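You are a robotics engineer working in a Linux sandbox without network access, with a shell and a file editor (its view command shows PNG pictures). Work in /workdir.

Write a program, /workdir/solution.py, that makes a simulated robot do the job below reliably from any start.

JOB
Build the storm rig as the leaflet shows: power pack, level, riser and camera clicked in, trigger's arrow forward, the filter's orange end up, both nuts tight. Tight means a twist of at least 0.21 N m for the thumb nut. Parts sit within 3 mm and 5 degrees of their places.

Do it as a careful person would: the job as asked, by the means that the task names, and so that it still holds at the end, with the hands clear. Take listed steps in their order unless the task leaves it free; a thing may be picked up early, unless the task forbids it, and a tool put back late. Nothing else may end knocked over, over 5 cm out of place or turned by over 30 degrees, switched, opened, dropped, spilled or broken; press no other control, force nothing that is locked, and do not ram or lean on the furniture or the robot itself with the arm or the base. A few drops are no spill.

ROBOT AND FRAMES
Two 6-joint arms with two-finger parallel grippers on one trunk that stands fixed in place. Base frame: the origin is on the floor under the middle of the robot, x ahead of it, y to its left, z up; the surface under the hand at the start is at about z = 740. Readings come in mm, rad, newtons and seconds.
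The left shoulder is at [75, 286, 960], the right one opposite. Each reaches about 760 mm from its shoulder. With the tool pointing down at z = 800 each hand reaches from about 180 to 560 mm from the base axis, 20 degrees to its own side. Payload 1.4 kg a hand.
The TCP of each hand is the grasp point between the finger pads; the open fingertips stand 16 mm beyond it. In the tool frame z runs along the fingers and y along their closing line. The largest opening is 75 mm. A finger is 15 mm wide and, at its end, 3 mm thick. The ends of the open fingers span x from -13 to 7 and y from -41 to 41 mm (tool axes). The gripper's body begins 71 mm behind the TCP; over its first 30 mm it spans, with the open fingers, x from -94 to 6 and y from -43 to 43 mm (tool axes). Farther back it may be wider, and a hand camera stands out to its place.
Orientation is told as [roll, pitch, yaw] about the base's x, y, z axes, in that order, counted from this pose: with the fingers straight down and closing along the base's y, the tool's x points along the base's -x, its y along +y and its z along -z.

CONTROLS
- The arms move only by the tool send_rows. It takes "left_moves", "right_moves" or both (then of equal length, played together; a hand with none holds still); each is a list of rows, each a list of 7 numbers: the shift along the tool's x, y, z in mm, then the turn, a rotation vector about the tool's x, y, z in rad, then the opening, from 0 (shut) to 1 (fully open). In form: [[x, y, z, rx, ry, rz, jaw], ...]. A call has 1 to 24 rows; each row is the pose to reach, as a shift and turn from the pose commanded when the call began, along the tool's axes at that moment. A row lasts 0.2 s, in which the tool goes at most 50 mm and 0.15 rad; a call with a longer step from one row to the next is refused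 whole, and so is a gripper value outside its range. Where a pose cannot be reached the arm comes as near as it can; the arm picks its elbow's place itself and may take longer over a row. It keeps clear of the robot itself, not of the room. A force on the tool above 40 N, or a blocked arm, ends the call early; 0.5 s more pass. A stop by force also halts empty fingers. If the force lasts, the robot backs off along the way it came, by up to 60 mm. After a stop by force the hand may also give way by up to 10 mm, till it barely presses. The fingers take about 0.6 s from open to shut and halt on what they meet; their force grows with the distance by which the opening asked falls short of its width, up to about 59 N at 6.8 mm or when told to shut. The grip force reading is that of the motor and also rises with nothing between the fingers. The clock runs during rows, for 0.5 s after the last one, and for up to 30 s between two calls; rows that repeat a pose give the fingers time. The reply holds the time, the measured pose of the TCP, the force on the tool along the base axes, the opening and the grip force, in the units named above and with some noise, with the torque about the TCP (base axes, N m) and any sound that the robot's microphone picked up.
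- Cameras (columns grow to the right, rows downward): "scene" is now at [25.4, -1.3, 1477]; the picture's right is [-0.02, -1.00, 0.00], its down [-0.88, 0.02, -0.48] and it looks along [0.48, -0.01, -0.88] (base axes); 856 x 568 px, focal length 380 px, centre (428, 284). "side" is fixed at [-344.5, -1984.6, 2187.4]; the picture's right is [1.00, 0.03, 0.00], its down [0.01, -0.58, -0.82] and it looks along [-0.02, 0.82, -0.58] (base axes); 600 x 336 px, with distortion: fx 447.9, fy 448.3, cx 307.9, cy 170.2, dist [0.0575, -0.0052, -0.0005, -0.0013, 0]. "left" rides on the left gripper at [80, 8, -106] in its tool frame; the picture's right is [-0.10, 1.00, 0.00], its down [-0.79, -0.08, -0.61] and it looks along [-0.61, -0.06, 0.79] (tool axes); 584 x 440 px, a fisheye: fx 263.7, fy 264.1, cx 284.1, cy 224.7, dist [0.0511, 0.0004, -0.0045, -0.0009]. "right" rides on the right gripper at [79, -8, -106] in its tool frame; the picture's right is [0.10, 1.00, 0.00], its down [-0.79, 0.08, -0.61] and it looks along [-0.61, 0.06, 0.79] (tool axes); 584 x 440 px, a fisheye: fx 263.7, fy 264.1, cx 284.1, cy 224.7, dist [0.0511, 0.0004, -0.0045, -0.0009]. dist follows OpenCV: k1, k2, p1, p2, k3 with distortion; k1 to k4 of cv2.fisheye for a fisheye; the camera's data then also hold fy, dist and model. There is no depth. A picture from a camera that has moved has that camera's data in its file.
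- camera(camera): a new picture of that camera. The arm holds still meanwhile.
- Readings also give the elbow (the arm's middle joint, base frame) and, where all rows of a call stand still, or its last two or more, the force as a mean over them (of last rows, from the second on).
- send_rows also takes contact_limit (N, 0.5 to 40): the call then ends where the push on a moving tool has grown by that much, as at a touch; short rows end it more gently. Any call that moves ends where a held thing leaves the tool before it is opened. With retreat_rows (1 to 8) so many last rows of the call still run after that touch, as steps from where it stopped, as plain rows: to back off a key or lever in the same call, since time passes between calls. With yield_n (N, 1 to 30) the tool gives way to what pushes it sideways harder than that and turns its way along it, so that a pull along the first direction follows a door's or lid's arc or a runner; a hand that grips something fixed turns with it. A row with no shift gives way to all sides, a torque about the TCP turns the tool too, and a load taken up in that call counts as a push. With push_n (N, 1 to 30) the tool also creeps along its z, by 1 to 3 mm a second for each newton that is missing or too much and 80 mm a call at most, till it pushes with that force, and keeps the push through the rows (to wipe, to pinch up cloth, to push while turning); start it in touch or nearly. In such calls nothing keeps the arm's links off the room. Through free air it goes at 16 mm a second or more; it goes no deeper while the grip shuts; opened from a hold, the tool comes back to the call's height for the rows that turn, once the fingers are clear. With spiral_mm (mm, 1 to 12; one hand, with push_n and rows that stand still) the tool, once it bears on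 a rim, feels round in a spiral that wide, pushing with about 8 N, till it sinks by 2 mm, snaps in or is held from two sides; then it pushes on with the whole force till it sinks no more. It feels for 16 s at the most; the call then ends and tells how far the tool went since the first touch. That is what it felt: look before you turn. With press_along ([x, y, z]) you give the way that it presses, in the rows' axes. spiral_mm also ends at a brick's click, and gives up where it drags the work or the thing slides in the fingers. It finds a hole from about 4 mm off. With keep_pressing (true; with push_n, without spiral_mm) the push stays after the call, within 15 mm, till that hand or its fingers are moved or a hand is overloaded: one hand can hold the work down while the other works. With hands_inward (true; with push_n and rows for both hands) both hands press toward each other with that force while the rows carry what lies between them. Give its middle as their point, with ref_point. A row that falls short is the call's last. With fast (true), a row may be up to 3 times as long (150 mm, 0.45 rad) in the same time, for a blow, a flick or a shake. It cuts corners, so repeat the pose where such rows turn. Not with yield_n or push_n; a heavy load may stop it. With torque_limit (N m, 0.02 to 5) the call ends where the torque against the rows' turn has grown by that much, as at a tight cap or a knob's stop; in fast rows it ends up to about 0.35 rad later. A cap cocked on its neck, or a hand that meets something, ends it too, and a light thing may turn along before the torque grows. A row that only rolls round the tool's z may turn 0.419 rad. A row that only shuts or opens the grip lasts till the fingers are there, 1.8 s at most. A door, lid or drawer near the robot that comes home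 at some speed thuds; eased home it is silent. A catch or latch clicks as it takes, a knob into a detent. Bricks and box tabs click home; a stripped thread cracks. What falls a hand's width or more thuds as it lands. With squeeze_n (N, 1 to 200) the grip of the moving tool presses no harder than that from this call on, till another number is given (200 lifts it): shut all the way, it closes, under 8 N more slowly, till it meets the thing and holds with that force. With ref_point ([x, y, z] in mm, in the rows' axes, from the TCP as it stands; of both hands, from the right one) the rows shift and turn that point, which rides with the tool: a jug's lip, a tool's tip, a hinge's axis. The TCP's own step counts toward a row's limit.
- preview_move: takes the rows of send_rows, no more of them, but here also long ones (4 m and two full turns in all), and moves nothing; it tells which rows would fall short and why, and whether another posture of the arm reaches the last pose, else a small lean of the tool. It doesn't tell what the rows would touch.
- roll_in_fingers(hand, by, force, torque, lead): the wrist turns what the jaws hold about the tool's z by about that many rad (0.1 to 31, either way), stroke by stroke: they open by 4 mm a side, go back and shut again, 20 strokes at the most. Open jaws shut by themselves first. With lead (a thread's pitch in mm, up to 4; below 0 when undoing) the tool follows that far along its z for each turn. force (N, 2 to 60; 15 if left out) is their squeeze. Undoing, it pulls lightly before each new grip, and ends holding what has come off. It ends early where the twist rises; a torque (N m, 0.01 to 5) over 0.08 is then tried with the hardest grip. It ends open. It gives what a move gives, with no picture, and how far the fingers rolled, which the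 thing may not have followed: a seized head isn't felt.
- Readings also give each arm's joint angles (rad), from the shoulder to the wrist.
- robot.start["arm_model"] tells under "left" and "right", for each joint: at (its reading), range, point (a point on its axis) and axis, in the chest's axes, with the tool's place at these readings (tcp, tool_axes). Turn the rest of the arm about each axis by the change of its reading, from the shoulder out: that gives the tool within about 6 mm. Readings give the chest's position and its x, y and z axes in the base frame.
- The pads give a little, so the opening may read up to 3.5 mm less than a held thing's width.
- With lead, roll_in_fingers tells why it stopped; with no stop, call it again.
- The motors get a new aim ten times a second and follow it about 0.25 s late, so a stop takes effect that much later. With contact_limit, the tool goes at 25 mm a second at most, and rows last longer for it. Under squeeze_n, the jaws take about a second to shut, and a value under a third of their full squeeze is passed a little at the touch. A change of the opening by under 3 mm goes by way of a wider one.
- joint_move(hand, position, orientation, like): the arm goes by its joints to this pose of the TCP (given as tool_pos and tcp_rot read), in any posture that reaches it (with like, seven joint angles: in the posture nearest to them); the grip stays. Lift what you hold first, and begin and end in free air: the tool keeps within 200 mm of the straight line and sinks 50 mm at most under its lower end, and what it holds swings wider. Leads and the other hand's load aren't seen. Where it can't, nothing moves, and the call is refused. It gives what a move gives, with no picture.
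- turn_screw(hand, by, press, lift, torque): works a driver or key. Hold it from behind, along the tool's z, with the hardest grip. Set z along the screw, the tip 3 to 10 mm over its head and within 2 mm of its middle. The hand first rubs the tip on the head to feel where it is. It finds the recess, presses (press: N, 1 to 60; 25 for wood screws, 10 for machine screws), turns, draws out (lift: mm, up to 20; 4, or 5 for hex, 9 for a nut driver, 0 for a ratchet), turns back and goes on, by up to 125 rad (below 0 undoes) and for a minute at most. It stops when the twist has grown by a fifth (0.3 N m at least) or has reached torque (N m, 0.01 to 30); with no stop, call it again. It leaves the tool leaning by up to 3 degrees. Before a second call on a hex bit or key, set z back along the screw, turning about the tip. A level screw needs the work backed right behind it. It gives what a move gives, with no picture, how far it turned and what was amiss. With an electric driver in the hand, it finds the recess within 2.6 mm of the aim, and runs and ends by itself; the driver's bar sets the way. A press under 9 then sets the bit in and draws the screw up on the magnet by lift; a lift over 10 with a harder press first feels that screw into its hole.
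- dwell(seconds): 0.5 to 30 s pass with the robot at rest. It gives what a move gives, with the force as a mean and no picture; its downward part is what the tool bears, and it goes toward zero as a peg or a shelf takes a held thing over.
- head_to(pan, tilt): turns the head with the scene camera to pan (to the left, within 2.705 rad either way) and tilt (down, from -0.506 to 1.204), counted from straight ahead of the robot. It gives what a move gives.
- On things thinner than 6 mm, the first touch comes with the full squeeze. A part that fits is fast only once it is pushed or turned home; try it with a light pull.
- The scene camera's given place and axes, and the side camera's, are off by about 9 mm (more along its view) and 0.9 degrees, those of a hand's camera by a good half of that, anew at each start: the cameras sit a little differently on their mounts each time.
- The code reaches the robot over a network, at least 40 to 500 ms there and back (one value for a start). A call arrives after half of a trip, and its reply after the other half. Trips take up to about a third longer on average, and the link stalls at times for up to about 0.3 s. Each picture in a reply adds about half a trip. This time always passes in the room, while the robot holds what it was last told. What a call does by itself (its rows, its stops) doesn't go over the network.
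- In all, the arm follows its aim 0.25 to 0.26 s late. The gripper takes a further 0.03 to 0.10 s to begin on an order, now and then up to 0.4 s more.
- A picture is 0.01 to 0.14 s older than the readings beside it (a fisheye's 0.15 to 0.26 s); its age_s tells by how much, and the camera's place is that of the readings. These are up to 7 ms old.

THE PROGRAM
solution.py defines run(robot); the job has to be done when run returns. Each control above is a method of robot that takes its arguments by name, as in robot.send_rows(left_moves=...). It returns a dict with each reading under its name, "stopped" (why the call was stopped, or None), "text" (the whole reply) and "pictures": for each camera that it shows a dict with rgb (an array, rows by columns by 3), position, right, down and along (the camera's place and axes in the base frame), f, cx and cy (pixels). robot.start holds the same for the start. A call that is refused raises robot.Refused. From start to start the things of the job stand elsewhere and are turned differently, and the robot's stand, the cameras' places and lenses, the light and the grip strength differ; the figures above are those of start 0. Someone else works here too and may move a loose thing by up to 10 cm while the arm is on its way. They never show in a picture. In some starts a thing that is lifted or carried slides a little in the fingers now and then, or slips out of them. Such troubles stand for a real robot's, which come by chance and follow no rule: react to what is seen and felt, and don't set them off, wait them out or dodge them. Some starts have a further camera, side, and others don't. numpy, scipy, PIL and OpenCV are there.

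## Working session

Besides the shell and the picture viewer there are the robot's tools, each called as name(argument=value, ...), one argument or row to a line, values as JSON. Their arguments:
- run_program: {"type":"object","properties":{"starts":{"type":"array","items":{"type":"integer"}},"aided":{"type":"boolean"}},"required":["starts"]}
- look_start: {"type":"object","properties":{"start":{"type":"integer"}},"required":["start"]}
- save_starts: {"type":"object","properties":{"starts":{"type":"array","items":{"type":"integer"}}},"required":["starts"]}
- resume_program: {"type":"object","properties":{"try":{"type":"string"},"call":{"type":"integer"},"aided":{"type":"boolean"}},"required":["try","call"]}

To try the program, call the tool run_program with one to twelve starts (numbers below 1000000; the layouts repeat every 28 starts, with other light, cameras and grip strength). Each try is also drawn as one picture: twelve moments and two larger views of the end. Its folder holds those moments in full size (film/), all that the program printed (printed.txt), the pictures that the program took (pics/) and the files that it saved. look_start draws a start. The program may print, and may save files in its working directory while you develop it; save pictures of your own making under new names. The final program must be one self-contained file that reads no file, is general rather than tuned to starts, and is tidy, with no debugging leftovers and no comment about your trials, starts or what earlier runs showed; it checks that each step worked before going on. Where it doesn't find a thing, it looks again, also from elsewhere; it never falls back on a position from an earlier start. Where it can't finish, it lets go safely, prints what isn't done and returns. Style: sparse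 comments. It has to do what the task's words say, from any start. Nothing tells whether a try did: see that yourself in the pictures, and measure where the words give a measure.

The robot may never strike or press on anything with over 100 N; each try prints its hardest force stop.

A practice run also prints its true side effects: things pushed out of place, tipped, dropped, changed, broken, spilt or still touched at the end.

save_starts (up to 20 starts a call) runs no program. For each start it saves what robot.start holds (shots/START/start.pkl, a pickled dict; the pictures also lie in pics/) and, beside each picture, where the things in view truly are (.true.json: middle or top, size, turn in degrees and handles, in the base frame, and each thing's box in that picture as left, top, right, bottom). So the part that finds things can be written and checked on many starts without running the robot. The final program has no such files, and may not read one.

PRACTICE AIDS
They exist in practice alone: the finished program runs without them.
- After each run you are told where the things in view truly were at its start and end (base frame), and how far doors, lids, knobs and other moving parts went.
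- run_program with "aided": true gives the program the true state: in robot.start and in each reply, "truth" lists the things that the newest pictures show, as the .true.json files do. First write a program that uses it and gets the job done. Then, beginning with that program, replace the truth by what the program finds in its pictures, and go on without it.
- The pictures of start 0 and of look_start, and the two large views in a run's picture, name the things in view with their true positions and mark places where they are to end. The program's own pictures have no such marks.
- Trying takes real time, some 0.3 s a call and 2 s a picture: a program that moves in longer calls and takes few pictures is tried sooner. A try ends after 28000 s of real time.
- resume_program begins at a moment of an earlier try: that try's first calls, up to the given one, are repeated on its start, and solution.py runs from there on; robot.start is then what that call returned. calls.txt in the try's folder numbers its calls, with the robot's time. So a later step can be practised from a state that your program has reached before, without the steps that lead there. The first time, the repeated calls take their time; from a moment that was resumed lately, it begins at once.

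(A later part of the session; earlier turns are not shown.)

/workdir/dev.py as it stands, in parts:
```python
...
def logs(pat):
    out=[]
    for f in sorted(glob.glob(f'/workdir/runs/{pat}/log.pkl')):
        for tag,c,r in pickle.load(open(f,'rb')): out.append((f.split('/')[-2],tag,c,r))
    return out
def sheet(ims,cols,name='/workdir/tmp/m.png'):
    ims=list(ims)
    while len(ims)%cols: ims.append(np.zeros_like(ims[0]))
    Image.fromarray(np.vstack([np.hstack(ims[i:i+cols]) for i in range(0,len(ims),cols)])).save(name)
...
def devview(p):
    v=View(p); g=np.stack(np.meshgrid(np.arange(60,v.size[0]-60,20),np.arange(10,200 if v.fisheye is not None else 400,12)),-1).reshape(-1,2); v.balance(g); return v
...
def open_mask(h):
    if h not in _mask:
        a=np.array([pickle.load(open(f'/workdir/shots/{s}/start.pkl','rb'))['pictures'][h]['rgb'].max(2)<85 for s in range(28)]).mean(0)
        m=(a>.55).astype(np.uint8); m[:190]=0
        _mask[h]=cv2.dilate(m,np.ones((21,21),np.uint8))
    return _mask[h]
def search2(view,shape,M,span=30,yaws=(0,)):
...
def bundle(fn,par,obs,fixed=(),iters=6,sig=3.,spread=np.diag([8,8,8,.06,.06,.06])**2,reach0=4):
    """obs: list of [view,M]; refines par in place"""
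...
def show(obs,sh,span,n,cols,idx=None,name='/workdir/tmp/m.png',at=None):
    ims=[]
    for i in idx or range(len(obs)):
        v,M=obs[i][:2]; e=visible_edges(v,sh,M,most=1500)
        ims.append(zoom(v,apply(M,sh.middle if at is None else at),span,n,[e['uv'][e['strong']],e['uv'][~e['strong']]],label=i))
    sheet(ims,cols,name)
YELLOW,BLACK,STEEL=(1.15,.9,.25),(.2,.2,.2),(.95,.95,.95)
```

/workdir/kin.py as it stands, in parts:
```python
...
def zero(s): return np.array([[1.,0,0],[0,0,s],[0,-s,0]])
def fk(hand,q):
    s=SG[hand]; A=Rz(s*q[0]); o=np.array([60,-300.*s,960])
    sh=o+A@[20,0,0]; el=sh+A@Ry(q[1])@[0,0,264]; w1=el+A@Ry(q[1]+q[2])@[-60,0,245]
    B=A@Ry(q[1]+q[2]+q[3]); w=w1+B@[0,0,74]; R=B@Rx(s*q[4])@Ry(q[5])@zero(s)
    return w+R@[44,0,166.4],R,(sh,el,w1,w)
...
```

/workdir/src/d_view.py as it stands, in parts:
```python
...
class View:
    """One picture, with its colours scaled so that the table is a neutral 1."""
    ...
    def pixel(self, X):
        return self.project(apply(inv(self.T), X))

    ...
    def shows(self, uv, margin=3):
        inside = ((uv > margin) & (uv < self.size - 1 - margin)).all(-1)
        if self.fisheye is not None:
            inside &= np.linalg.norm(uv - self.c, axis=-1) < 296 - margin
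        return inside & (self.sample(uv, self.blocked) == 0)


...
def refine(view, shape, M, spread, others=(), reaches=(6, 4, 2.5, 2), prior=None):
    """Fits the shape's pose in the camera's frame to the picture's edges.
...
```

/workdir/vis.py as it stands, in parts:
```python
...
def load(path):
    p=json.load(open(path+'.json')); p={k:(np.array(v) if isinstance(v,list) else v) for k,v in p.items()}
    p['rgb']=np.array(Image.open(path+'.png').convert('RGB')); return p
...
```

run_program(
  starts=[0,1],
  aided=true,
)

```text
start 0: the program ran to its end; ended at 48 s after 252 calls; force stops 0; side effects: none; picture: runs/012_start0/film.png
truly, at the start (base frame, mm): ground plate middle [381.0, -42.0, 760.0], turned -95.0 degrees; lightning trigger middle [240.0, -184.0, 755.0], turned 68.0 degrees; filter holder middle [346.0, -419.0, 781.0], turned -78.0 degrees; square dark filter middle [414.0, -430.0, 782.0], turned -90.0 degrees; tall graduated filter middle [455.0, -430.0, 795.0], turned -90.0 degrees; round weight middle [693.0, 200.0, 748.0], turned -71.0 degrees; round weight middle [562.0, -13.0, 748.0], turned 179.0 degrees; roof post middle [505.0, 370.0, 847.0], turned -90.0 degrees; roof post middle [505.0, 300.0, 847.0], turned -90.0 degrees; rain roof middle [352.0, 261.0, 752.0], turned -88.0 degrees; camera riser middle [569.0, -380.0, 766.0], turned 99.0 degrees; power pack middle [575.0, -196.0, 760.0], turned -81.0 degrees; bubble level middle [235.0, -101.0, 750.0], turned -37.0 degrees; silver camera middle [446.0, -267.0, 788.0], turned 100.0 degrees; thumb nut middle [501.0, 212.0, 747.0], turned 5.0 degrees; thumb nut middle [238.0, 5.0, 747.0], turned -110.0 degrees
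truly, at the end (base frame, mm): ground plate middle [381.0, -42.0, 760.0], turned -95.0 degrees; lightning trigger middle [240.0, -184.0, 755.0], turned 68.0 degrees; filter holder middle [346.0, -419.0, 781.0], turned -78.0 degrees; square dark filter middle [414.0, -430.0, 782.0], turned -90.0 degrees; tall graduated filter middle [455.0, -430.0, 795.0], turned -90.0 degrees; round weight middle [693.0, 200.0, 748.0], turned -71.0 degrees; round weight middle [562.0, -13.0, 748.0], turned 179.0 degrees; roof post middle [505.0, 370.0, 847.0], turned -90.0 degrees; roof post middle [505.0, 300.0, 847.0], turned -90.0 degrees; rain roof middle [352.0, 261.0, 752.0], turned -88.0 degrees; camera riser middle [569.0, -380.0, 766.0], turned 99.0 degrees; power pack middle [575.0, -196.0, 760.0], turned -81.0 degrees; bubble level middle [235.0, -101.0, 750.0], turned -37.0 degrees; silver camera middle [446.0, -267.0, 788.0], turned 100.0 degrees; thumb nut middle [501.0, 212.0, 747.0], turned 5.0 degrees; thumb nut middle [238.0, 5.0, 747.0], turned -110.0 degrees

start 1: the program ran to its end; ended at 80 s after 252 calls; force stops 0; side effects: none; picture: runs/012_start1/film.png
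truly, at the start (base frame, mm): ground plate middle [353.0, -58.0, 760.0], turned -91.0 degrees; lightning trigger middle [566.0, -385.0, 755.0], turned 86.0 degrees; filter holder middle [254.0, -511.0, 781.0], turned -28.0 degrees; square dark filter middle [364.0, -480.0, 782.0], turned -90.0 degrees; tall graduated filter middle [405.0, -480.0, 795.0], turned -90.0 degrees; round weight middle [325.0, 385.0, 748.0], turned -135.0 degrees; round weight middle [584.0, 238.0, 748.0], turned -103.0 degrees; roof post middle [455.0, 320.0, 847.0], turned -90.0 degrees; roof post middle [455.0, 250.0, 847.0], turned -90.0 degrees; rain roof middle [295.0, 212.0, 752.0], turned 158.0 degrees; camera riser middle [219.0, -316.0, 766.0], turned 125.0 degrees; power pack middle [489.0, -217.0, 760.0], turned -119.0 degrees; bubble level middle [494.0, -5.0, 750.0], turned -119.0 degrees; silver camera middle [360.0, -301.0, 788.0], turned -91.0 degrees; thumb nut middle [200.0, 56.0, 747.0], turned -87.0 degrees; thumb nut middle [294.0, -447.0, 747.0], turned -77.0 degrees
truly, at the end (base frame, mm): ground plate middle [353.0, -58.0, 760.0], turned -91.0 degrees; lightning trigger middle [566.0, -385.0, 755.0], turned 86.0 degrees; filter holder middle [254.0, -511.0, 781.0], turned -28.0 degrees; square dark filter middle [364.0, -480.0, 782.0], turned -90.0 degrees; tall graduated filter middle [405.0, -480.0, 795.0], turned -90.0 degrees; round weight middle [325.0, 385.0, 748.0], turned -135.0 degrees; round weight middle [584.0, 238.0, 748.0], turned -103.0 degrees; roof post middle [455.0, 320.0, 847.0], turned -90.0 degrees; roof post middle [455.0, 250.0, 847.0], turned -90.0 degrees; rain roof middle [295.0, 212.0, 752.0], turned 158.0 degrees; camera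 riser middle [219.0, -316.0, 766.0], turned 125.0 degrees; power pack middle [489.0, -217.0, 760.0], turned -119.0 degrees; bubble level middle [494.0, -5.0, 750.0], turned -119.0 degrees; silver camera middle [360.0, -301.0, 788.0], turned -91.0 degrees; thumb nut middle [200.0, 56.0, 747.0], turned -87.0 degrees; thumb nut middle [294.0, -447.0, 747.0], turned -77.0 degrees
```

```bash
cd /workdir && python - <<'E'
import pickle,re
from collections import Counter
D=pickle.load(open('runs/012_start0/prev.pkl','rb'))+pickle.load(open('runs/012_start1/prev.pkl','rb'))
C=Counter(re.sub(r'[-\d.]+','#',[l for l in t.split('\n') if 'short' in l or 'REF' in l or 'reach' in l][0][:200]) if ('short' in t or 'REF' in t or 'reach' in t) else t[-100:] for _,_,t in D)
for k,v in C.most_common(12): print(v,k)
print([t for _,_,t in D if 'itself' in t or 'robot' in t][0][-700:])
E
```

```text
298 every row is in reach
28 right hand would fall short: row # (row #: the arm would meet the robot's body; short by # mm and # rad; no clear posture reaches the last pose from here; it does with the tool turned by [#
28 right hand would fall short: row #, #, #, #, # (row #: the arm would meet the robot's body; short by # mm and # rad; no clear posture reaches the last pose from here)
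28 right hand would fall short: row #, #, # (row #: the arm would meet the robot's body; short by # mm and # rad; no clear posture reaches the last pose from here)
27 right hand would fall short: row #, #, #, # (row #: the arm would meet the robot's body; short by # mm and # rad; no clear posture reaches the last pose from here)
18 right hand would fall short: row #, # (row #: the arm would meet the robot's body; short by # mm and # rad; no clear posture reaches the last pose from here)
13 right hand would fall short: row #, #, #, #, #, # (row #: the arm would meet the robot's body; short by # mm and # rad; no clear posture reaches the last pose from here)
12 right hand would fall short: row #, #, #, #, #, #, # (row #: the arm would meet the robot's body; short by # mm and # rad; no clear posture reaches the last pose from here)
8 right hand would fall short: row #, #, # (row #: the arm would meet the robot's body; short by # mm and # rad; no clear posture reaches the last pose from here; it does with the tool turned
7 right hand would fall short: row #, # (row #: the arm would meet the robot's body; short by # mm and # rad; no clear posture reaches the last pose from here; it does with the tool turned by [
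5 right hand would fall short: row #, #, #, # (row #: the arm would meet the robot's body; short by # mm and # rad; no clear posture reaches the last pose from here; it does with the tool turn
5 right hand would fall short: row # (row #: the arm would meet the robot's body; short by # mm and # rad; no clear posture reaches the last pose from here)
right hand would fall short: row 12 (row 12: the arm would meet the robot's body; short by 35.0 mm and 0.227 rad; no clear posture reaches the last pose from here; it does with the tool turned by [-0.175, 0.454, -0.209] rad about the base axes)
```

View /workdir/start0/pics/000_side.png

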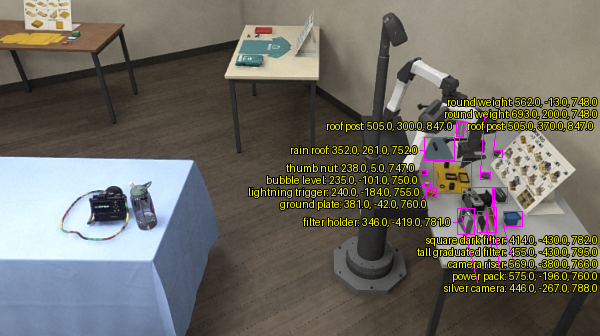

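```bash
cd /workdir && cat > src/a_geo.py <<'E'
"""Builds the storm rig with two arms, guided by the head camera and the hand cameras.

Lengths are in mm, angles in rad, poses are 4x4 matrices.
"""
import functools
import itertools

import cv2
import numpy as np
from scipy.optimize import least_squares
from scipy.spatial.transform import Rotation

TABLE = 740.0
EX, EY, EZ = np.eye(3)
PI = np.pi


class Setback(Exception):
    """A step did not go as planned; the scene has to be looked at anew."""


# ---------------------------------------------------------------- geometry

def norm(v):
    return np.linalg.norm(v, axis=-1)


def unit(v):
    return v / (norm(v)[..., None] + 1e-12)


def pose(p=(0, 0, 0), R=np.eye(3)):
    T = np.zeros(np.broadcast_shapes(np.shape(p)[:-1], np.shape(R)[:-2]) + (4, 4))
    T[..., :3, :3], T[..., :3, 3], T[..., 3, 3] = R, p, 1
    return T


def spin(axis, angle):
    i, j = (axis + 1) % 3, (axis + 2) % 3
    T = np.tile(np.eye(4), np.shape(angle) + (1, 1))
    T[..., i, i] = T[..., j, j] = np.cos(angle)
    T[..., j, i], T[..., i, j] = np.sin(angle), -np.sin(angle)
    return T


def inv(T):
    R = np.swapaxes(T[..., :3, :3], -1, -2)
    return pose(-(R @ T[..., :3, 3:])[..., 0], R)


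def apply(T, X):
    X = np.asarray(X, float)
    return X @ np.swapaxes(T[..., :3, :3], -1, -2) + (T[..., :3, 3] if X.ndim == 1 else T[..., None, :3, 3])


def twist(v):
    v = np.asarray(v, float)
    return pose(v[..., :3], Rotation.from_rotvec(v[..., 3:].copy()).as_matrix())


def untwist(T):
    return np.concatenate([T[..., :3, 3], Rotation.from_matrix(T[..., :3, :3]).as_rotvec()], -1)


def adjoint(T):
    R = T[:3, :3]
    return np.block([[R, np.cross(T[:3, 3], R.T).T], [np.zeros((3, 3)), R]])


def raised(T, height):
    return pose(np.multiply.outer(height, EZ)) @ T


def standing(x, y, yaw, z=TABLE):
    return pose(np.stack(np.broadcast_arrays(x, y, z), -1)) @ spin(2, yaw)


def yaw_of(T):
    return np.arctan2(T[..., 1, 0] - T[..., 0, 1], T[..., 0, 0] + T[..., 1, 1])


def lean_of(T):
    return np.arccos(np.clip(T[..., 2, 2], -1, 1))


def wrap(a, period=2 * PI):
    return (a + period / 2) % period - period / 2


def gap(A, B):
    v = untwist(inv(A) @ B)
    return norm(v[..., :3]), norm(v[..., 3:])


def line(A, B, steps):
    return A @ twist(np.outer(np.arange(1, steps + 1) / steps, untwist(inv(A) @ B)))


def grid(*axes):
    return np.stack(np.meshgrid(*axes, indexing='ij'), -1).reshape(-1, len(axes))


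E
cat > src/b_shape.py <<'E'
# ---------------------------------------------------------------- shapes

FACES = ((0, 3, 2, 1), (4, 5, 6, 7), (0, 1, 5, 4), (1, 2, 6, 5), (2, 3, 7, 6), (3, 0, 4, 7))


def prism(colour, low, high, fillet=0.0):
    return dict(colour=colour, corners=np.array([*low, *high], float), fillet=fillet)


def box(colour, x, y, z, fillet=0.0, top=None):
    """A span is (from, to), or one number for a width about zero. `top` tapers the box."""
    def ring(x, y, z):
        (x0, x1), (y0, y1) = [sorted(s) if isinstance(s, tuple) else (-s / 2, s / 2) for s in (x, y)]
        return [(x0, y0, z), (x1, y0, z), (x1, y1, z), (x0, y1, z)]
    return prism(colour, ring(x, y, z[0]), ring(*(top or (x, y)), z[1]), fillet)


def rod(colour, diameter, at, span, axis=2, fillet=0.0, bore=0.0):
    centre = np.insert(np.array(at, float), axis, 0)
    return dict(colour=colour, radius=diameter / 2, centre=centre, span=span, axis=axis, fillet=fillet, bore=bore / 2)


def frame(colour, at, inside, outside, z):
    (x, y), (a, b), (c, d) = at, np.divide(inside, 2), np.divide(outside, 2)
    return [box(colour, (x - c, x - a), (y - d, y + d), z), box(colour, (x + a, x + c), (y - d, y + d), z),
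            box(colour, (x - a, x + a), (y - d, y - b), z), box(colour, (x - a, x + a), (y + b, y + d), z)]


def prism_planes(corners):
    quads = corners[np.array(FACES)]
    normals = unit(np.cross(quads[:, 2] - quads[:, 0], quads[:, 3] - quads[:, 1]))
    return normals, (normals * quads.mean(1)).sum(1)


def prism_edges(solid, step):
    corners, r = solid['corners'], solid['fillet']
    normals, _ = prism_planes(corners)
    for f, g in itertools.combinations(range(6), 2):
        shared = sorted(set(FACES[f]) & set(FACES[g]))
        if len(shared) < 2:
            continue
        a, b = corners[shared]
        length = norm(b - a)
        if length > 2 * r + 2.5:
            s = np.arange(r + 1, length - r - 1, step)
            s += (length - r - 1 - s[-1]) / 2
            along, n1, n2 = (b - a) / length, normals[f], normals[g]
            P = a + s[:, None] * along - r * (n1 + n2) / (1 + n1 @ n2)
            yield P, along, n1, n2, r


def rod_edges(solid, step):
    k, r, (lo, hi) = solid['axis'], solid['fillet'], solid['span']
    axis, u, v = np.roll(np.eye(3), -k, 0)
    for radius, out, r in ((solid['radius'], 1, r), (solid['bore'], -1, 0)):
        if radius:
            a = np.linspace(0, 2 * PI, max(12, int(6.3 * radius / step)), endpoint=False)[:, None]
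            radial = np.cos(a) * u + np.sin(a) * v
            for end, s in ((lo, -1), (hi, 1)):
                P = solid['centre'] + (radius - r) * radial + (end - s * r) * axis
                yield P, np.cross(axis, radial), out * radial, s * axis, r
    s = np.arange(lo + 1 + solid['fillet'], hi - 1 - solid['fillet'], step)
    for side in (axis, -axis):
        yield solid['centre'] + s[:, None] * axis, side, np.zeros(3), np.zeros(3), solid['radius']


def block_of(solid):
    """A solid as an obstacle: its frame, half sizes, and the radius of its corners about that frame's z."""
    if 'corners' in solid:
        lo, hi = solid['corners'].min(0), solid['corners'].max(0)
        return pose((lo + hi) / 2), (hi - lo) / 2, 0.0
    axes, r, (lo, hi) = np.roll(np.eye(3), -solid['axis'] - 1, 0).T, solid['radius'], solid['span']
    return pose(solid['centre'] + axes[:, 2] * (lo + hi) / 2, axes), np.array([r, r, (hi - lo) / 2]), r


class Shape:
    """A union of coloured prisms and rods, with sample points along its edges."""

    def __init__(self, solids, step=2.0):
        prisms = [s for s in solids if 'corners' in s]
        self.rods = [s for s in solids if 'radius' in s]
        self.solids = prisms + self.rods
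        planes = [prism_planes(s['corners']) for s in prisms]
        self.normals = np.array([p[0] for p in planes]).reshape(-1, 6, 3)
        self.offsets = np.array([p[1] for p in planes]).reshape(-1, 6)
        self.colours = np.array([s['colour'] for s in self.solids], float)
        rows = []
        for s in self.solids:
            for P, *rest in (prism_edges if 'corners' in s else rod_edges)(s, step):
                rows.append(np.hstack([P, *(np.broadcast_to(c, P.shape) for c in rest[:3]), np.full((len(P), 1), rest[3])]))
        self.edges = np.vstack(rows)
        frames, self.halves, self.radii = (np.array(x) for x in zip(*map(block_of, self.solids)))
        self.to_blocks = inv(frames)
        self.skin = self.cover(frames)
        self.lo, self.hi = self.skin.min(0), self.skin.max(0)
        self.middle = (self.lo + self.hi) / 2
        self.reach = norm(self.hi - self.lo) / 2 + 1

    def cover(self, frames, step=13):
        points = []
        for T, half, r in zip(frames, self.halves, self.radii):
            P = grid(*(np.linspace(-h, h, int(2 * h / step) + 2 + (r > 0)) for h in half))
            P = P[(np.abs(P) > half - 1e-6).any(1)]
            if r:
                P[:, :2] *= r / np.maximum(norm(P[:, :2]), r)[:, None]
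            points.append(apply(T, P))
        points = np.vstack(points)
        points = points[self.distance(points) > -0.6]
        return points[np.unique(np.round(points / 5), axis=0, return_index=True)[1]]

    def distance(self, X):
        """Signed distance from points (n, 3) to the solids' bounding blocks."""
        d = np.abs(apply(self.to_blocks, X)) - self.halves[:, None]
        r = self.radii[:, None]
        a, b = d[..., 0] + r, d[..., 1] + r
        flat = np.hypot(np.maximum(a, 0), np.maximum(b, 0)) + np.minimum(np.maximum(a, b), 0) - r
        up = d[..., 2]
        return (np.hypot(np.maximum(flat, 0), np.maximum(up, 0)) + np.minimum(np.maximum(flat, up), 0)).min(0)

    def cast(self, eye, dirs, shrink=0.0):
        """Distance, solid and surface normal where each ray from `eye` first hits."""
        best, which, normal = np.full(len(dirs), np.inf), np.zeros(len(dirs), int), np.zeros((len(dirs), 3))
        to_middle = self.middle - eye
        near = to_middle @ to_middle - np.maximum(dirs @ to_middle, 0) ** 2 < self.reach ** 2
        near |= norm(to_middle) < self.reach
        if not near.any():
            return best, which, normal
        D = dirs[near]
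        rows = np.arange(len(D))
        hits, normals = [], []
        if len(self.normals):
            rate = (D @ self.normals.reshape(-1, 3).T).reshape(len(D), -1, 6)
            t = (self.offsets - shrink - self.normals @ eye) / np.where(np.abs(rate) < 1e-9, 1e-9, rate)
            enter = np.where(rate <= -1e-9, t, -np.inf)
            first, last = enter.max(2), np.where(rate > -1e-9, t, np.inf).min(2)
            first = np.where((first < last) & (first > 0), first, np.inf)
            s = first.argmin(1)
            hits.append((first[rows, s], s))
            normals.append(self.normals[s, enter[rows, s].argmax(1)])
        for i, s in enumerate(self.rods, len(self.normals)):
            t, n = self.cast_rod(s, eye, D, shrink)
            hits.append((t, np.full(len(D), i)))
            normals.append(n)
        hits = np.array(hits)
        k = hits[:, 0].argmin(0)
        best[near], which[near], normal[near] = hits[k, 0, rows], hits[k, 1, rows], np.array(normals)[k, rows]
        return best, which, normal

    @staticmethod
    def cast_rod(s, eye, D, shrink):
        k = s['axis']
        flat = 1 - np.eye(3)[k]
        o, d = (eye - s['centre']) * flat, D * flat
        a, b = (d * d).sum(1) + 1e-12, d @ o

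        def wall(radius):
            root = np.sqrt(np.maximum(b * b - a * (o @ o - radius ** 2), 0))
            return (-b - root) / a, (-b + root) / a
        rate = np.where(np.abs(D[:, k]) < 1e-9, 1e-9, D[:, k])
        caps = (np.array([s['span'][0] + shrink, s['span'][1] - shrink])[:, None] - eye[k]) / rate
        t0, t1 = wall(s['radius'] - shrink)
        first, last = np.maximum(t0, caps.min(0)), np.minimum(t1, caps.max(0))
        side = np.where(t0 > caps.min(0), 1.0, 0.0)
        if s['bore']:
            h0, h1 = wall(s['bore'] + shrink)
            inside = (first > h0) & (first < h1)
            first, side = np.where(inside, h1, first), np.where(inside, -1.0, side)
        normal = np.where(side[:, None] != 0, side[:, None] * unit(o + first[:, None] * d),
                          -np.sign(rate)[:, None] * np.eye(3)[k])
        return np.where((first < last) & (first > 0), first, np.inf), normal

    def outline(self, eye):
        """The edge points as seen from `eye`: place, tangent, rounding, and whether each can show."""
        E = self.edges
        P, T, n1, n2, r = E[:, :3], E[:, 3:6], E[:, 6:9], E[:, 9:12], E[:, 12]
        view = unit(eye - P)
        f1, f2 = (n1 * view).sum(1), (n2 * view).sum(1)
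        across = unit(np.cross(T, view))
        across *= np.where(((n1 + n2) * across).sum(1) < 0, -1, 1)[:, None]
        contour = f1 * f2 <= 0
        keep = contour | ((f1 > 0) & (r < 1.2))
        P = P + r[:, None] * np.where(contour[:, None], across, unit(n1 + n2))
        return P, T, np.where(n1.any(1), r, 0), keep


E
cat > src/e_arm.py <<'E'
# ---------------------------------------------------------------- arm model

LIMITS = np.array([[-2.583, 3.019], [-1.536, 2.059], [0.45, 3.054], [-1.536, 1.536], [0.15, 2.99], [-2.059, 2.059]])
UPPER_ARM, FOREARM, ELBOW_BEND, WRIST = 264.0, np.hypot(60, 245), np.arctan2(60, 245), 74.0
FLANGE = pose((44, 0, 166.4))
TOOL_DOWN = pose(R=np.diag([-1.0, 1, -1]))
MOUNTS = dict(left=twist([79.47, 7.87, -107.08, -0.4965, -0.5471, 1.6018]),
              right=twist([79.44, -7.85, -106.13, -0.5337, -0.4836, 1.4152]))
FULL_OPENING = 75.0
# Sections of a finger: z, back x, front x, thickness.
FINGER = np.array([(16, -5.3, 4.5, 2.9), (2, -17.8, 4.7, 5.2), (-14, -28.2, 5.6, 7.8), (-34, -41.1, 5.0, 16.9),
                   (-52, -57.1, 5.4, 23.9), (-62, -95, 7, 25), (-76, -95, 7, 25)])


def link_frames(side, q):
    """Frames of the upper arm, forearm, wrist and tool for joint angles (..., 6)."""
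    q = np.moveaxis(q, -1, 0)
    upper = pose((60, -300 * side, 960)) @ spin(2, side * q[0]) @ pose((20, 0, 0)) @ spin(1, q[1])
    fore = upper @ pose((0, 0, UPPER_ARM)) @ spin(1, q[2])
    wrist = fore @ pose((-60, 0, 245)) @ spin(1, q[3]) @ pose((0, 0, WRIST))
    tool = wrist @ spin(0, side * q[4]) @ spin(1, q[5]) @ spin(0, -side * PI / 2) @ FLANGE
    return upper, fore, wrist, tool


def joint_angles(side, T):
    hand = T @ inv(FLANGE) @ spin(0, side * PI / 2)
    x, y, z = np.moveaxis(hand[..., :3, 3] - (60, -300 * side, 960), -1, 0)
    heading = np.arctan2(y, x)
    M = spin(2, -heading) @ hand
    pitch = np.arctan2(side * M[..., 0, 1], side * M[..., 2, 1]) % (2 * PI)
    r, z = np.hypot(x, y) - 20 - WRIST * np.sin(pitch), z - WRIST * np.cos(pitch)
    elbow = np.arccos(np.clip((r * r + z * z - UPPER_ARM ** 2 - FOREARM ** 2) / (2 * UPPER_ARM * FOREARM), -1, 1))
    shoulder = np.arctan2(r, z) - np.arctan2(FOREARM * np.sin(elbow), UPPER_ARM + FOREARM * np.cos(elbow))
    return np.stack([side * heading, shoulder, elbow + ELBOW_BEND, pitch - shoulder - elbow - ELBOW_BEND,
                     np.arccos(np.clip(M[..., 1, 1], -1, 1)), np.arctan2(side * M[..., 1, 0], -side * M[..., 1, 2])], -1)


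def joint_room(q):
    return np.minimum(q - LIMITS[:, 0], LIMITS[:, 1] - q).min(-1)


def levers(q):
    """How far the hand's weight acts from each joint, in units of 300 mm."""
    pitch = q[..., 1:4].sum(-1)
    wrist = (WRIST + 76 * np.sin(q[..., 4])) * np.sin(pitch)
    elbow = wrist + FOREARM * np.sin(q[..., 1] + q[..., 2] - ELBOW_BEND)
    roll = -76 * np.cos(q[..., 4]) * np.cos(pitch)
    return np.stack([0 * roll, elbow + UPPER_ARM * np.sin(q[..., 1]), elbow, wrist, roll, 0 * roll], -1) / 300


class Kinematics:
    """The true pose of a tool for its joint readings: joint offsets, sag, and errors of the base and the tip."""
    MEAN = np.r_[np.zeros(6), 0, 0, 0.02, 0.03, 0.01, 0, np.zeros(6), 2.4, 0, -2.9, 0, 0, 0]
    SPREAD = np.r_[0.01, 0.01, 0.015, 0.035, 0.03, 0.04, 1e-4, 0.01, 0.01, 0.015, 0.02, 1e-4,
                   9, 4, 4, 0.008, 0.008, 0.003, 2, 1.5, 2, 0.005, 0.005, 0.005]

    def __init__(self, side, values=MEAN):
        self.side, self.values = side, values
        root = pose((60, -300 * side, 960))
        self.base, self.tip = root @ twist(values[12:18]) @ inv(root), twist(values[18:24])

    def bend(self, q):
        return self.values[:6] + self.values[6:12] * levers(q)

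    def frames(self, q):
        *links, tool = (self.base @ T for T in link_frames(self.side, q + self.bend(q)))
        return *links, tool @ self.tip

    def tool(self, q):
        return self.frames(q)[3]

    def joints(self, T):
        true = joint_angles(self.side, inv(self.base) @ T @ inv(self.tip))
        return true - self.bend(true - self.bend(true - self.bend(true)))


def finger_balls():
    balls = []
    for z in (14.5, 9, 2, -6, -15, -26, -39, -53, -68):
        back, front, thick = (np.interp(-z, -FINGER[:, 0], FINGER[:, k]) for k in (1, 2, 3))
        r, back = thick / 2, back - 3
        balls += [(x, r, z, r) for x in np.linspace(back + r, front + 1 - r, int((front - back) / (7 + r)) + 2)]
    return np.array(balls)


FINGER_BALLS = finger_balls()
# Balls (x, y, z, radius) that fill each link, in the link's frame.
HAND_BALLS = np.array([(x, y, -82, 16) for x in (-80, -55, -30, -7) for y in (-31, 0, 31)]
                      + [(-44, 0, z, 33) for z in (-105, -135, -166)]
                      + [(-82, 0, -108, 18), (5, 0, -120, 16), (30, 0, -120, 16), (55, 0, -120, 18), (88, 0, -118, 28)])
WRIST_BALLS = np.array([(-72, 0, 0, 42), (-35, 0, -25, 35), (0, 0, -74, 45)])
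FOREARM_BALLS = np.array([(-60, 0, z, 42) for z in (40, 90, 140, 190)] + [(0, 0, 0, 50)])


def hand_balls(opening):
    finger = FINGER_BALLS + (0, opening / 2, 0, 0)
    return np.vstack([finger, finger * (1, -1, 1, 1), HAND_BALLS])


def segment_distance(X, a, b):
    """From points (n, m, 3) to the segments from a to b, each (3) or (n, 3)."""
    a, d = np.asarray(a, float)[..., None, :], (np.asarray(b, float) - a)[..., None, :]
    s = np.clip(((X - a) * d).sum(-1) / (d * d).sum(-1), 0, 1)
    return norm(X - a - s[..., None] * d)


E
cat > tmp/selfc.py <<'E'
exec(open('dev.py').read())
import re,kin
D=pickle.load(open('runs/012_start0/prev.pkl','rb'))+pickle.load(open('runs/012_start1/prev.pkl','rb'))
Q=[];Y=[]
for q0,q,t in D:
    m=re.search(r'would fall short: row (\d+)',t); k=int(m[1]) if m else 13
    if m and 'meet the robot' not in t: print(t[-200:]); continue
    for i in range(max(1,k-3),min(k,12)+1): Q.append(q0+(q-q0)*i/12); Y.append(i==k)
Q=np.array(Q);Y=np.array(Y); print(len(Q),Y.sum())
assert np.allclose(link_frames(1,Q[0])[3],pose(*kin.fk('right',Q[0])[:2])); assert np.allclose(joint_angles(1,link_frames(1,Q)[3]),Q)
up,fo,wr,tool=link_frames(1,Q); B=hand_balls(75); X=np.concatenate([apply(tool,B[:,:3]),apply(wr,WRIST_BALLS[:,:3])],1); r=np.r_[B[:,3],WRIST_BALLS[:,3]]
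def parts(p):
    return np.array([(segment_distance(X,(60,-300,p[0]),(60,-300,p[1]))-r).min(1)-p[2],(segment_distance(X,apply(up,(0,0,0)),apply(up,(0,0,200)))-r).min(1)-p[3],(segment_distance(X,(p[4],0,0),(p[4],0,1500))-r).min(1)-p[5],(segment_distance(X,(p[6],-p[9],p[7]),(p[6],p[9],p[7]))-r).min(1)-p[8]])
from scipy.optimize import minimize
f=lambda p:np.logaddexp(0,np.where(Y,1,-1)*parts(p).min(0)/3).sum()
best=None
for p0 in ([900,960,50,40,0,60,0,900,20,300],[900,960,50,40,0,100,60,880,40,300],[800,960,50,40,0,100,0,960,40,250]):
    o=minimize(f,p0,method='Powell',options=dict(maxiter=6)); print(o.fun,o.x)
    if best is None or o.fun<best.fun: best=o
d=parts(best.x); print(np.bincount(d.argmin(0)[Y])); print(np.sort(d.min(0)[Y])[-25:]); print(np.sort(d.min(0)[~Y])[:25])
for i in np.argsort(-d.min(0)*Y)[:8]: print(Q[i],tool[i,:3,3],d[:,i])
E
python tmp/selfc.py
```

```text
right hand would fall short: row 12 (row 12: joint 6 at its end (1 is at the shoulder); short by 12.0 mm and 2.147 rad; another posture of the arm reaches the last pose)
right hand would fall short: row 12 (row 12: joint 6 at its end (1 is at the shoulder); short by 14.0 mm and 2.409 rad; another posture of the arm reaches the last pose)
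right hand would fall short: row 12 (row 12: joint 6 at its end (1 is at the shoulder); short by 15.0 mm and 2.059 rad; another posture of the arm reaches the last pose)
1690 199
235.55960724130182 [ 566.74 -416.74   73.82   32.71  -49.96   31.29  123.57  817.73   45.76  397.51]
255.5783838248021 [ 747.87  958.72   54.31   16.59 -120.8    90.45  117.52  810.17   53.77  389.64]
511.9407315818816 [ 699.71  772.89  132.35   31.34 -127.84   96.2    52.21  732.43  144.05  286.34]
[  0  33  29 137]
[ 3.76  4.2   4.29  4.86  4.9   5.15  5.16  6.81  6.82  6.91  7.06  8.03 11.65 11.83 12.06 13.19 13.78 15.58 17.49 20.29 22.51 27.36 27.98 34.81 48.57]
[-14.18 -12.2   -9.92  -8.49  -7.52  -7.33  -7.3   -7.14  -5.27  -4.59  -4.5   -4.29  -3.88  -3.4   -3.18  -3.03  -2.51  -2.44  -2.26  -2.17  -2.16  -1.85  -1.56  -1.43  -1.37]
[-1.74 -0.33  2.67  0.62  1.74  1.24] [  41.52 -482.72  839.9 ] [218.29  75.64 381.89  48.57]
[ 2.32 -0.44  2.32  1.43  1.97 -0.9 ] [  63.93 -163.48  975.89] [325.63  34.81  72.46 101.14]
[-1.66 -0.09  2.38  1.18  1.63  1.38] [  81.69 -436.66  880.73] [252.12  45.44 376.94  27.98]
[-1.77  0.72  2.13  0.98  1.43  0.36] [  69.52 -444.07  784.97] [164.76  69.98 389.61  27.36]
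[-1.21 -0.33  2.5   1.1   1.9  -0.65] [  23.53 -426.41  904.61] [254.58  22.51 324.81  49.99]
[ 1.25 -0.55  2.48  1.14  1.28 -1.13] [  91.06 -174.39  908.53] [267.86  20.29 117.46  26.21]
[-1.03 -0.03  2.37  1.22  1.75 -0.37] [  71.43 -408.53  898.46] [250.6   17.49 344.15  22.58]
[-0.37 -0.75  2.43  1.4   0.93 -1.51] [ 177.09 -277.16  952.17] [307.01  15.58 254.96  73.9 ]
```

```bash
cd /workdir && cat >> tmp/selfc.py <<'E'
E
python - <<'E'
exec(open('/workdir/tmp/selfc.py').read().split("def parts")[0])
# carve: voxels touched by OK configs are free; show what each failing config has outside the free set
from scipy.spatial import cKDTree
pts=X[~Y].reshape(-1,3); rr=np.tile(r,(~Y).sum())
G=grid(np.arange(-100,260,10),np.arange(-520,40,10),np.arange(680,1100,10)); free=np.zeros(len(G),bool); tree=cKDTree(G)
for l in tree.query_ball_point(pts,rr+4): free[l]=True
cnt=np.zeros(len(G))
for x in X[Y]:
    s=np.unique(np.concatenate([np.array(l,int) for l in tree.query_ball_point(x,r+6)])); s=s[~free[s]]
    if len(s): cnt[s]+=1/len(s)**.5
C=cnt.reshape(36,56,42); F=free.reshape(36,56,42)
ims=[]
for k in range(6,36,3):
    im=np.zeros((36,56,3),np.uint8); im[...,1]=F[:,:,k]*110; im[...,0]=np.clip(C[:,:,k]*400,0,255)
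    im=cv2.resize(im[::-1,::-1],None,fx=7,fy=7,interpolation=0); cv2.putText(im,str(680+10*k),(3,16),0,.6,(255,255,255),1); cv2.circle(im,(int((30+300)*.7+3),int((250-60)*.7+3)),3,(255,255,255),-1); ims.append(im)
sheet(ims,4)
E
```

```text
right hand would fall short: row 12 (row 12: joint 6 at its end (1 is at the shoulder); short by 12.0 mm and 2.147 rad; another posture of the arm reaches the last pose)
right hand would fall short: row 12 (row 12: joint 6 at its end (1 is at the shoulder); short by 14.0 mm and 2.409 rad; another posture of the arm reaches the last pose)
right hand would fall short: row 12 (row 12: joint 6 at its end (1 is at the shoulder); short by 15.0 mm and 2.059 rad; another posture of the arm reaches the last pose)
1690 199
```

View /workdir/tmp/m.png

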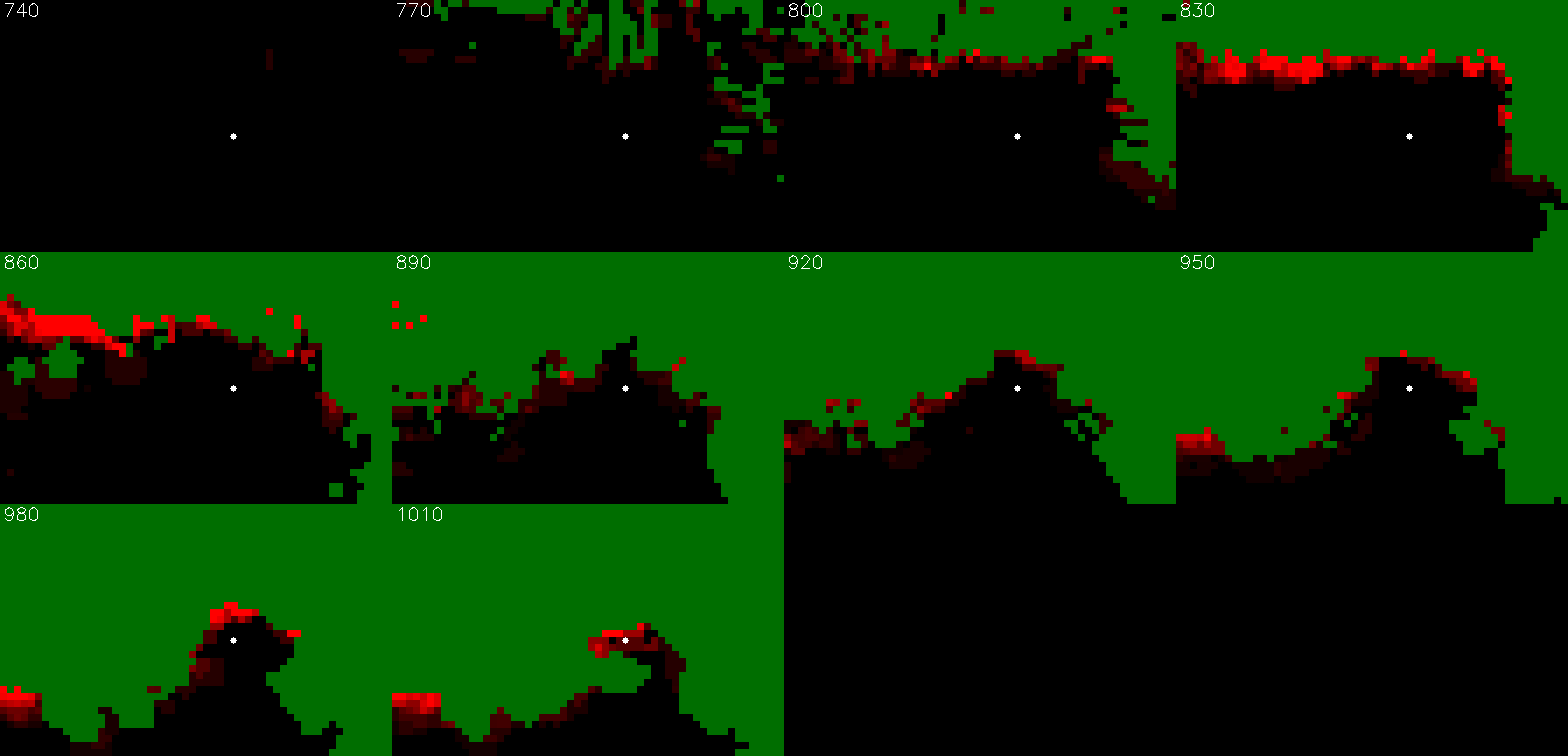

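```bash
cd /workdir && python - <<'E'
exec(open('/workdir/tmp/selfc.py').read().split("def parts")[0])
def bx(X,lo,hi):
    d=np.maximum(np.array(lo)-X,X-np.array(hi)); return norm(np.maximum(d,0))+np.minimum(d.max(-1),0)
def parts(p):
    return np.array([(segment_distance(X,(60,-300,860),(60,-300,p[0]))-r).min(1)-p[1],(segment_distance(X,apply(up,(0,0,0)),apply(up,(0,0,200)))-r).min(1)-p[2],(segment_distance(X,(-60,0,0),(-60,0,1500))-r).min(1)-p[3],(bx(X,(-200,-p[4],p[5]),(p[6],p[4],p[7]))-r).min(1)])
from scipy.optimize import minimize
f=lambda p:np.logaddexp(0,np.where(Y,1,-1)*parts(p).min(0)/3).sum()
best=minimize(f,[960,55,30,50,440,790,170,868],method='Powell',options=dict(maxiter=8)); print(best.fun,best.x)
d=parts(best.x); print(np.bincount(d.argmin(0)[Y])); print(np.sort(d.min(0)[Y])[-25:]); print(np.sort(d.min(0)[~Y])[:25])
for i in np.argsort(-d.min(0)*Y)[:8]: print(Q[i],tool[i,:3,3],d[:,i])
E
```

```text
right hand would fall short: row 12 (row 12: joint 6 at its end (1 is at the shoulder); short by 12.0 mm and 2.147 rad; another posture of the arm reaches the last pose)
right hand would fall short: row 12 (row 12: joint 6 at its end (1 is at the shoulder); short by 14.0 mm and 2.409 rad; another posture of the arm reaches the last pose)
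right hand would fall short: row 12 (row 12: joint 6 at its end (1 is at the shoulder); short by 15.0 mm and 2.059 rad; another posture of the arm reaches the last pose)
1690 199
175.3254721811332 [957.54  55.32  16.58  39.37 430.31 792.73 162.56 855.47]
[ 37   1  29 132]
[ 1.52  1.53  1.62  1.92  2.38  2.42  2.48  2.48  3.34  3.37  3.39  3.54  4.24  4.43  4.51  4.75  6.57  8.49  8.83  9.73 17.24 18.87 19.4  22.63 30.27]
[-16.98 -13.06 -12.45 -10.4   -8.36  -7.66  -7.29  -6.49  -6.1   -5.72  -4.87  -4.83  -4.28  -4.14  -4.03  -3.56  -3.06  -2.68  -2.67  -2.5   -2.34  -1.84  -0.94  -0.7   -0.67]
[ 2.32 -0.44  2.32  1.43  1.97 -0.9 ] [  63.93 -163.48  975.89] [30.27 50.94 62.07 98.07]
[-1.66 -0.09  2.38  1.18  1.63  1.38] [  81.69 -436.66  880.73] [ 39.71  61.58 370.79  22.63]
[-1.21 -0.33  2.5   1.1   1.9  -0.65] [  23.53 -426.41  904.61] [ 19.4   38.64 318.    24.68]
[-1.03 -0.03  2.37  1.22  1.75 -0.37] [  71.43 -408.53  898.46] [ 18.87  33.63 338.66  24.42]
[ 1.25 -0.55  2.48  1.14  1.28 -1.13] [  91.06 -174.39  908.53] [ 17.24  36.43 117.75  33.88]
[ 2.08 -0.61  2.28  1.44  1.72  0.83] [   6.98 -219.62  968.12] [ 9.73 29.32 52.47 93.15]
[-0.55 -0.54  2.51  1.16  1.55 -1.15] [ 142.42 -393.29  905.7 ] [  8.83  27.96 336.38  33.78]
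[-0.97 -0.66  2.42  1.32  1.19 -1.5 ] [ 146.55 -388.2   935.86] [  8.49  28.2  334.76  62.68]
```

```bash
cd /workdir
python - <<'E'
s=open('/workdir/dev.py').read()
s=s.replace("YELLOW,BLACK,STEEL=(1.15,.9,.25),(.2,.2,.2),(.95,.95,.95)\n","def rz(a): return spin(2,a)[:3,:3]\ndef turn(v): return Rotation.from_rotvec(v).as_matrix()\ndef truth_of(s):\n    T={}\n    for f in sorted(glob.glob(f'/workdir/shots/{s%28}/pics/*.true.json')):\n        for t in json.load(open(f))['things']: T[(t['name'],tuple(t['centre']))]=t\n    return list(T.values())\n")
open('/workdir/dev.py','w').write(s)
E
cat > tmp/stands.py <<'E'
exec(open('dev.py').read())
BLACK,WHITE,STEEL,ORANGE=(.25,.25,.25),(1.25,1.25,1.2),(.9,.9,.92),(1.1,.45,.15)
def obs_for(sh,name,k,near,span=25):
    obs=[]
    for run,tg,c,r in logs('00[78]*'):
        if c=='scene' or tg=='jaw': continue
        ts=[t for t in truth_of(int(run.split('start')[1])) if t['name'] in name]; p=np.mean([t['centre'] for t in ts],0); T=standing(p[0],p[1],-PI/2)
        v=View(r['pictures'][c]); v.blocked=open_mask(c)
        if norm(p-v.T[:3,3])>near or v.shows(v.pixel(apply(T,sh.skin))).mean()<k: continue
        v=devview(r['pictures'][c]); v.blocked=open_mask(c)
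        M=search2(v,sh,inv(v.T)@T,span); M,s,_=refine(v,sh,M,np.diag([8,8,8,.05,.05,.05])**2,reaches=(8,6,4,3)); obs.append([v,M,s])
    obs.sort(key=lambda o:-o[2]); print(len(obs),np.array([o[2] for o in obs])); return obs[:14]
def fn(a,b,t,c,d,h,y,e,g,y1,y2):
    return [box(WHITE,a,b,(0,t))]+[box(WHITE,c,(s*y-d/2,s*y+d/2),(t,h)) for s in (-1,1)]+[box(BLACK,75,(y1-1,y1+1),(5,e)),box(ORANGE,75,(y2-1,y2+1),(g,105))]
par=dict(a=116,b=66,t=5,c=84,d=10,h=20,y=20.5,e=80,g=60,y1=-20.5,y2=20.5)
obs=obs_for(Shape(fn(**par)),('square dark filter','tall graduated filter'),.8,280)
sh=bundle(fn,par,obs,fixed=('y','t','g'),iters=10); show(obs,sh,170,390,4,[0,2,4,6],name='tmp/m1.png')
def fn(a,b,t,c,h,z,d,w):
    return [box(WHITE,a,b,(0,t))]+[x for s in (-35,35) for x in (box(WHITE,(s-c/2,s+c/2),c,(t,h)),box(STEEL,(s-w/2,s+w/2),w,(5,z)),rod(WHITE,d,(s,0),(z,209),fillet=1))]
par=dict(a=120,b=40,t=5,c=23,h=25,z=195,d=7,w=16)
obs=obs_for(Shape(fn(**par)),('roof post',),.5,380)
sh=bundle(fn,par,obs,fixed=('t',),iters=10); show(obs,sh,260,390,4,[0,1,2,3],name='tmp/m2.png')
sheet([np.array(Image.open(f'tmp/m{k}.png')) for k in (1,2)],1)
E
python tmp/stands.py
```

```text
35 [0.95 0.8  0.79 0.77 0.76 0.75 0.75 0.73 0.73 0.71 0.71 0.69 0.69 0.69 0.69 0.68 0.68 0.68 0.66 0.65 0.64 0.64 0.64 0.64 0.63 0.63 0.62 0.62 0.6  0.58 0.58 0.56 0.55 0.53 0.49]
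a=111.2, b=63.8, c=82.8, d=7.0, h=21.0, e=79.4, y1=-21.4, y2=16.6
shares [0.91 0.8  0.73 0.88 0.83 0.86 0.86 0.93 0.78 0.78 0.83 0.89 0.78 0.74]
16 [0.76 0.74 0.74 0.72 0.7  0.7  0.7  0.68 0.67 0.66 0.65 0.64 0.64 0.61 0.59 0.58]
a=115.3, b=37.2, c=24.8, h=30.1, z=191.7, d=4.8, w=16.0
shares [0.77 0.81 0.79 0.74 0.7  0.76 0.83 0.85 0.77 0.7  0.78 0.64 0.76 0.8 ]
```

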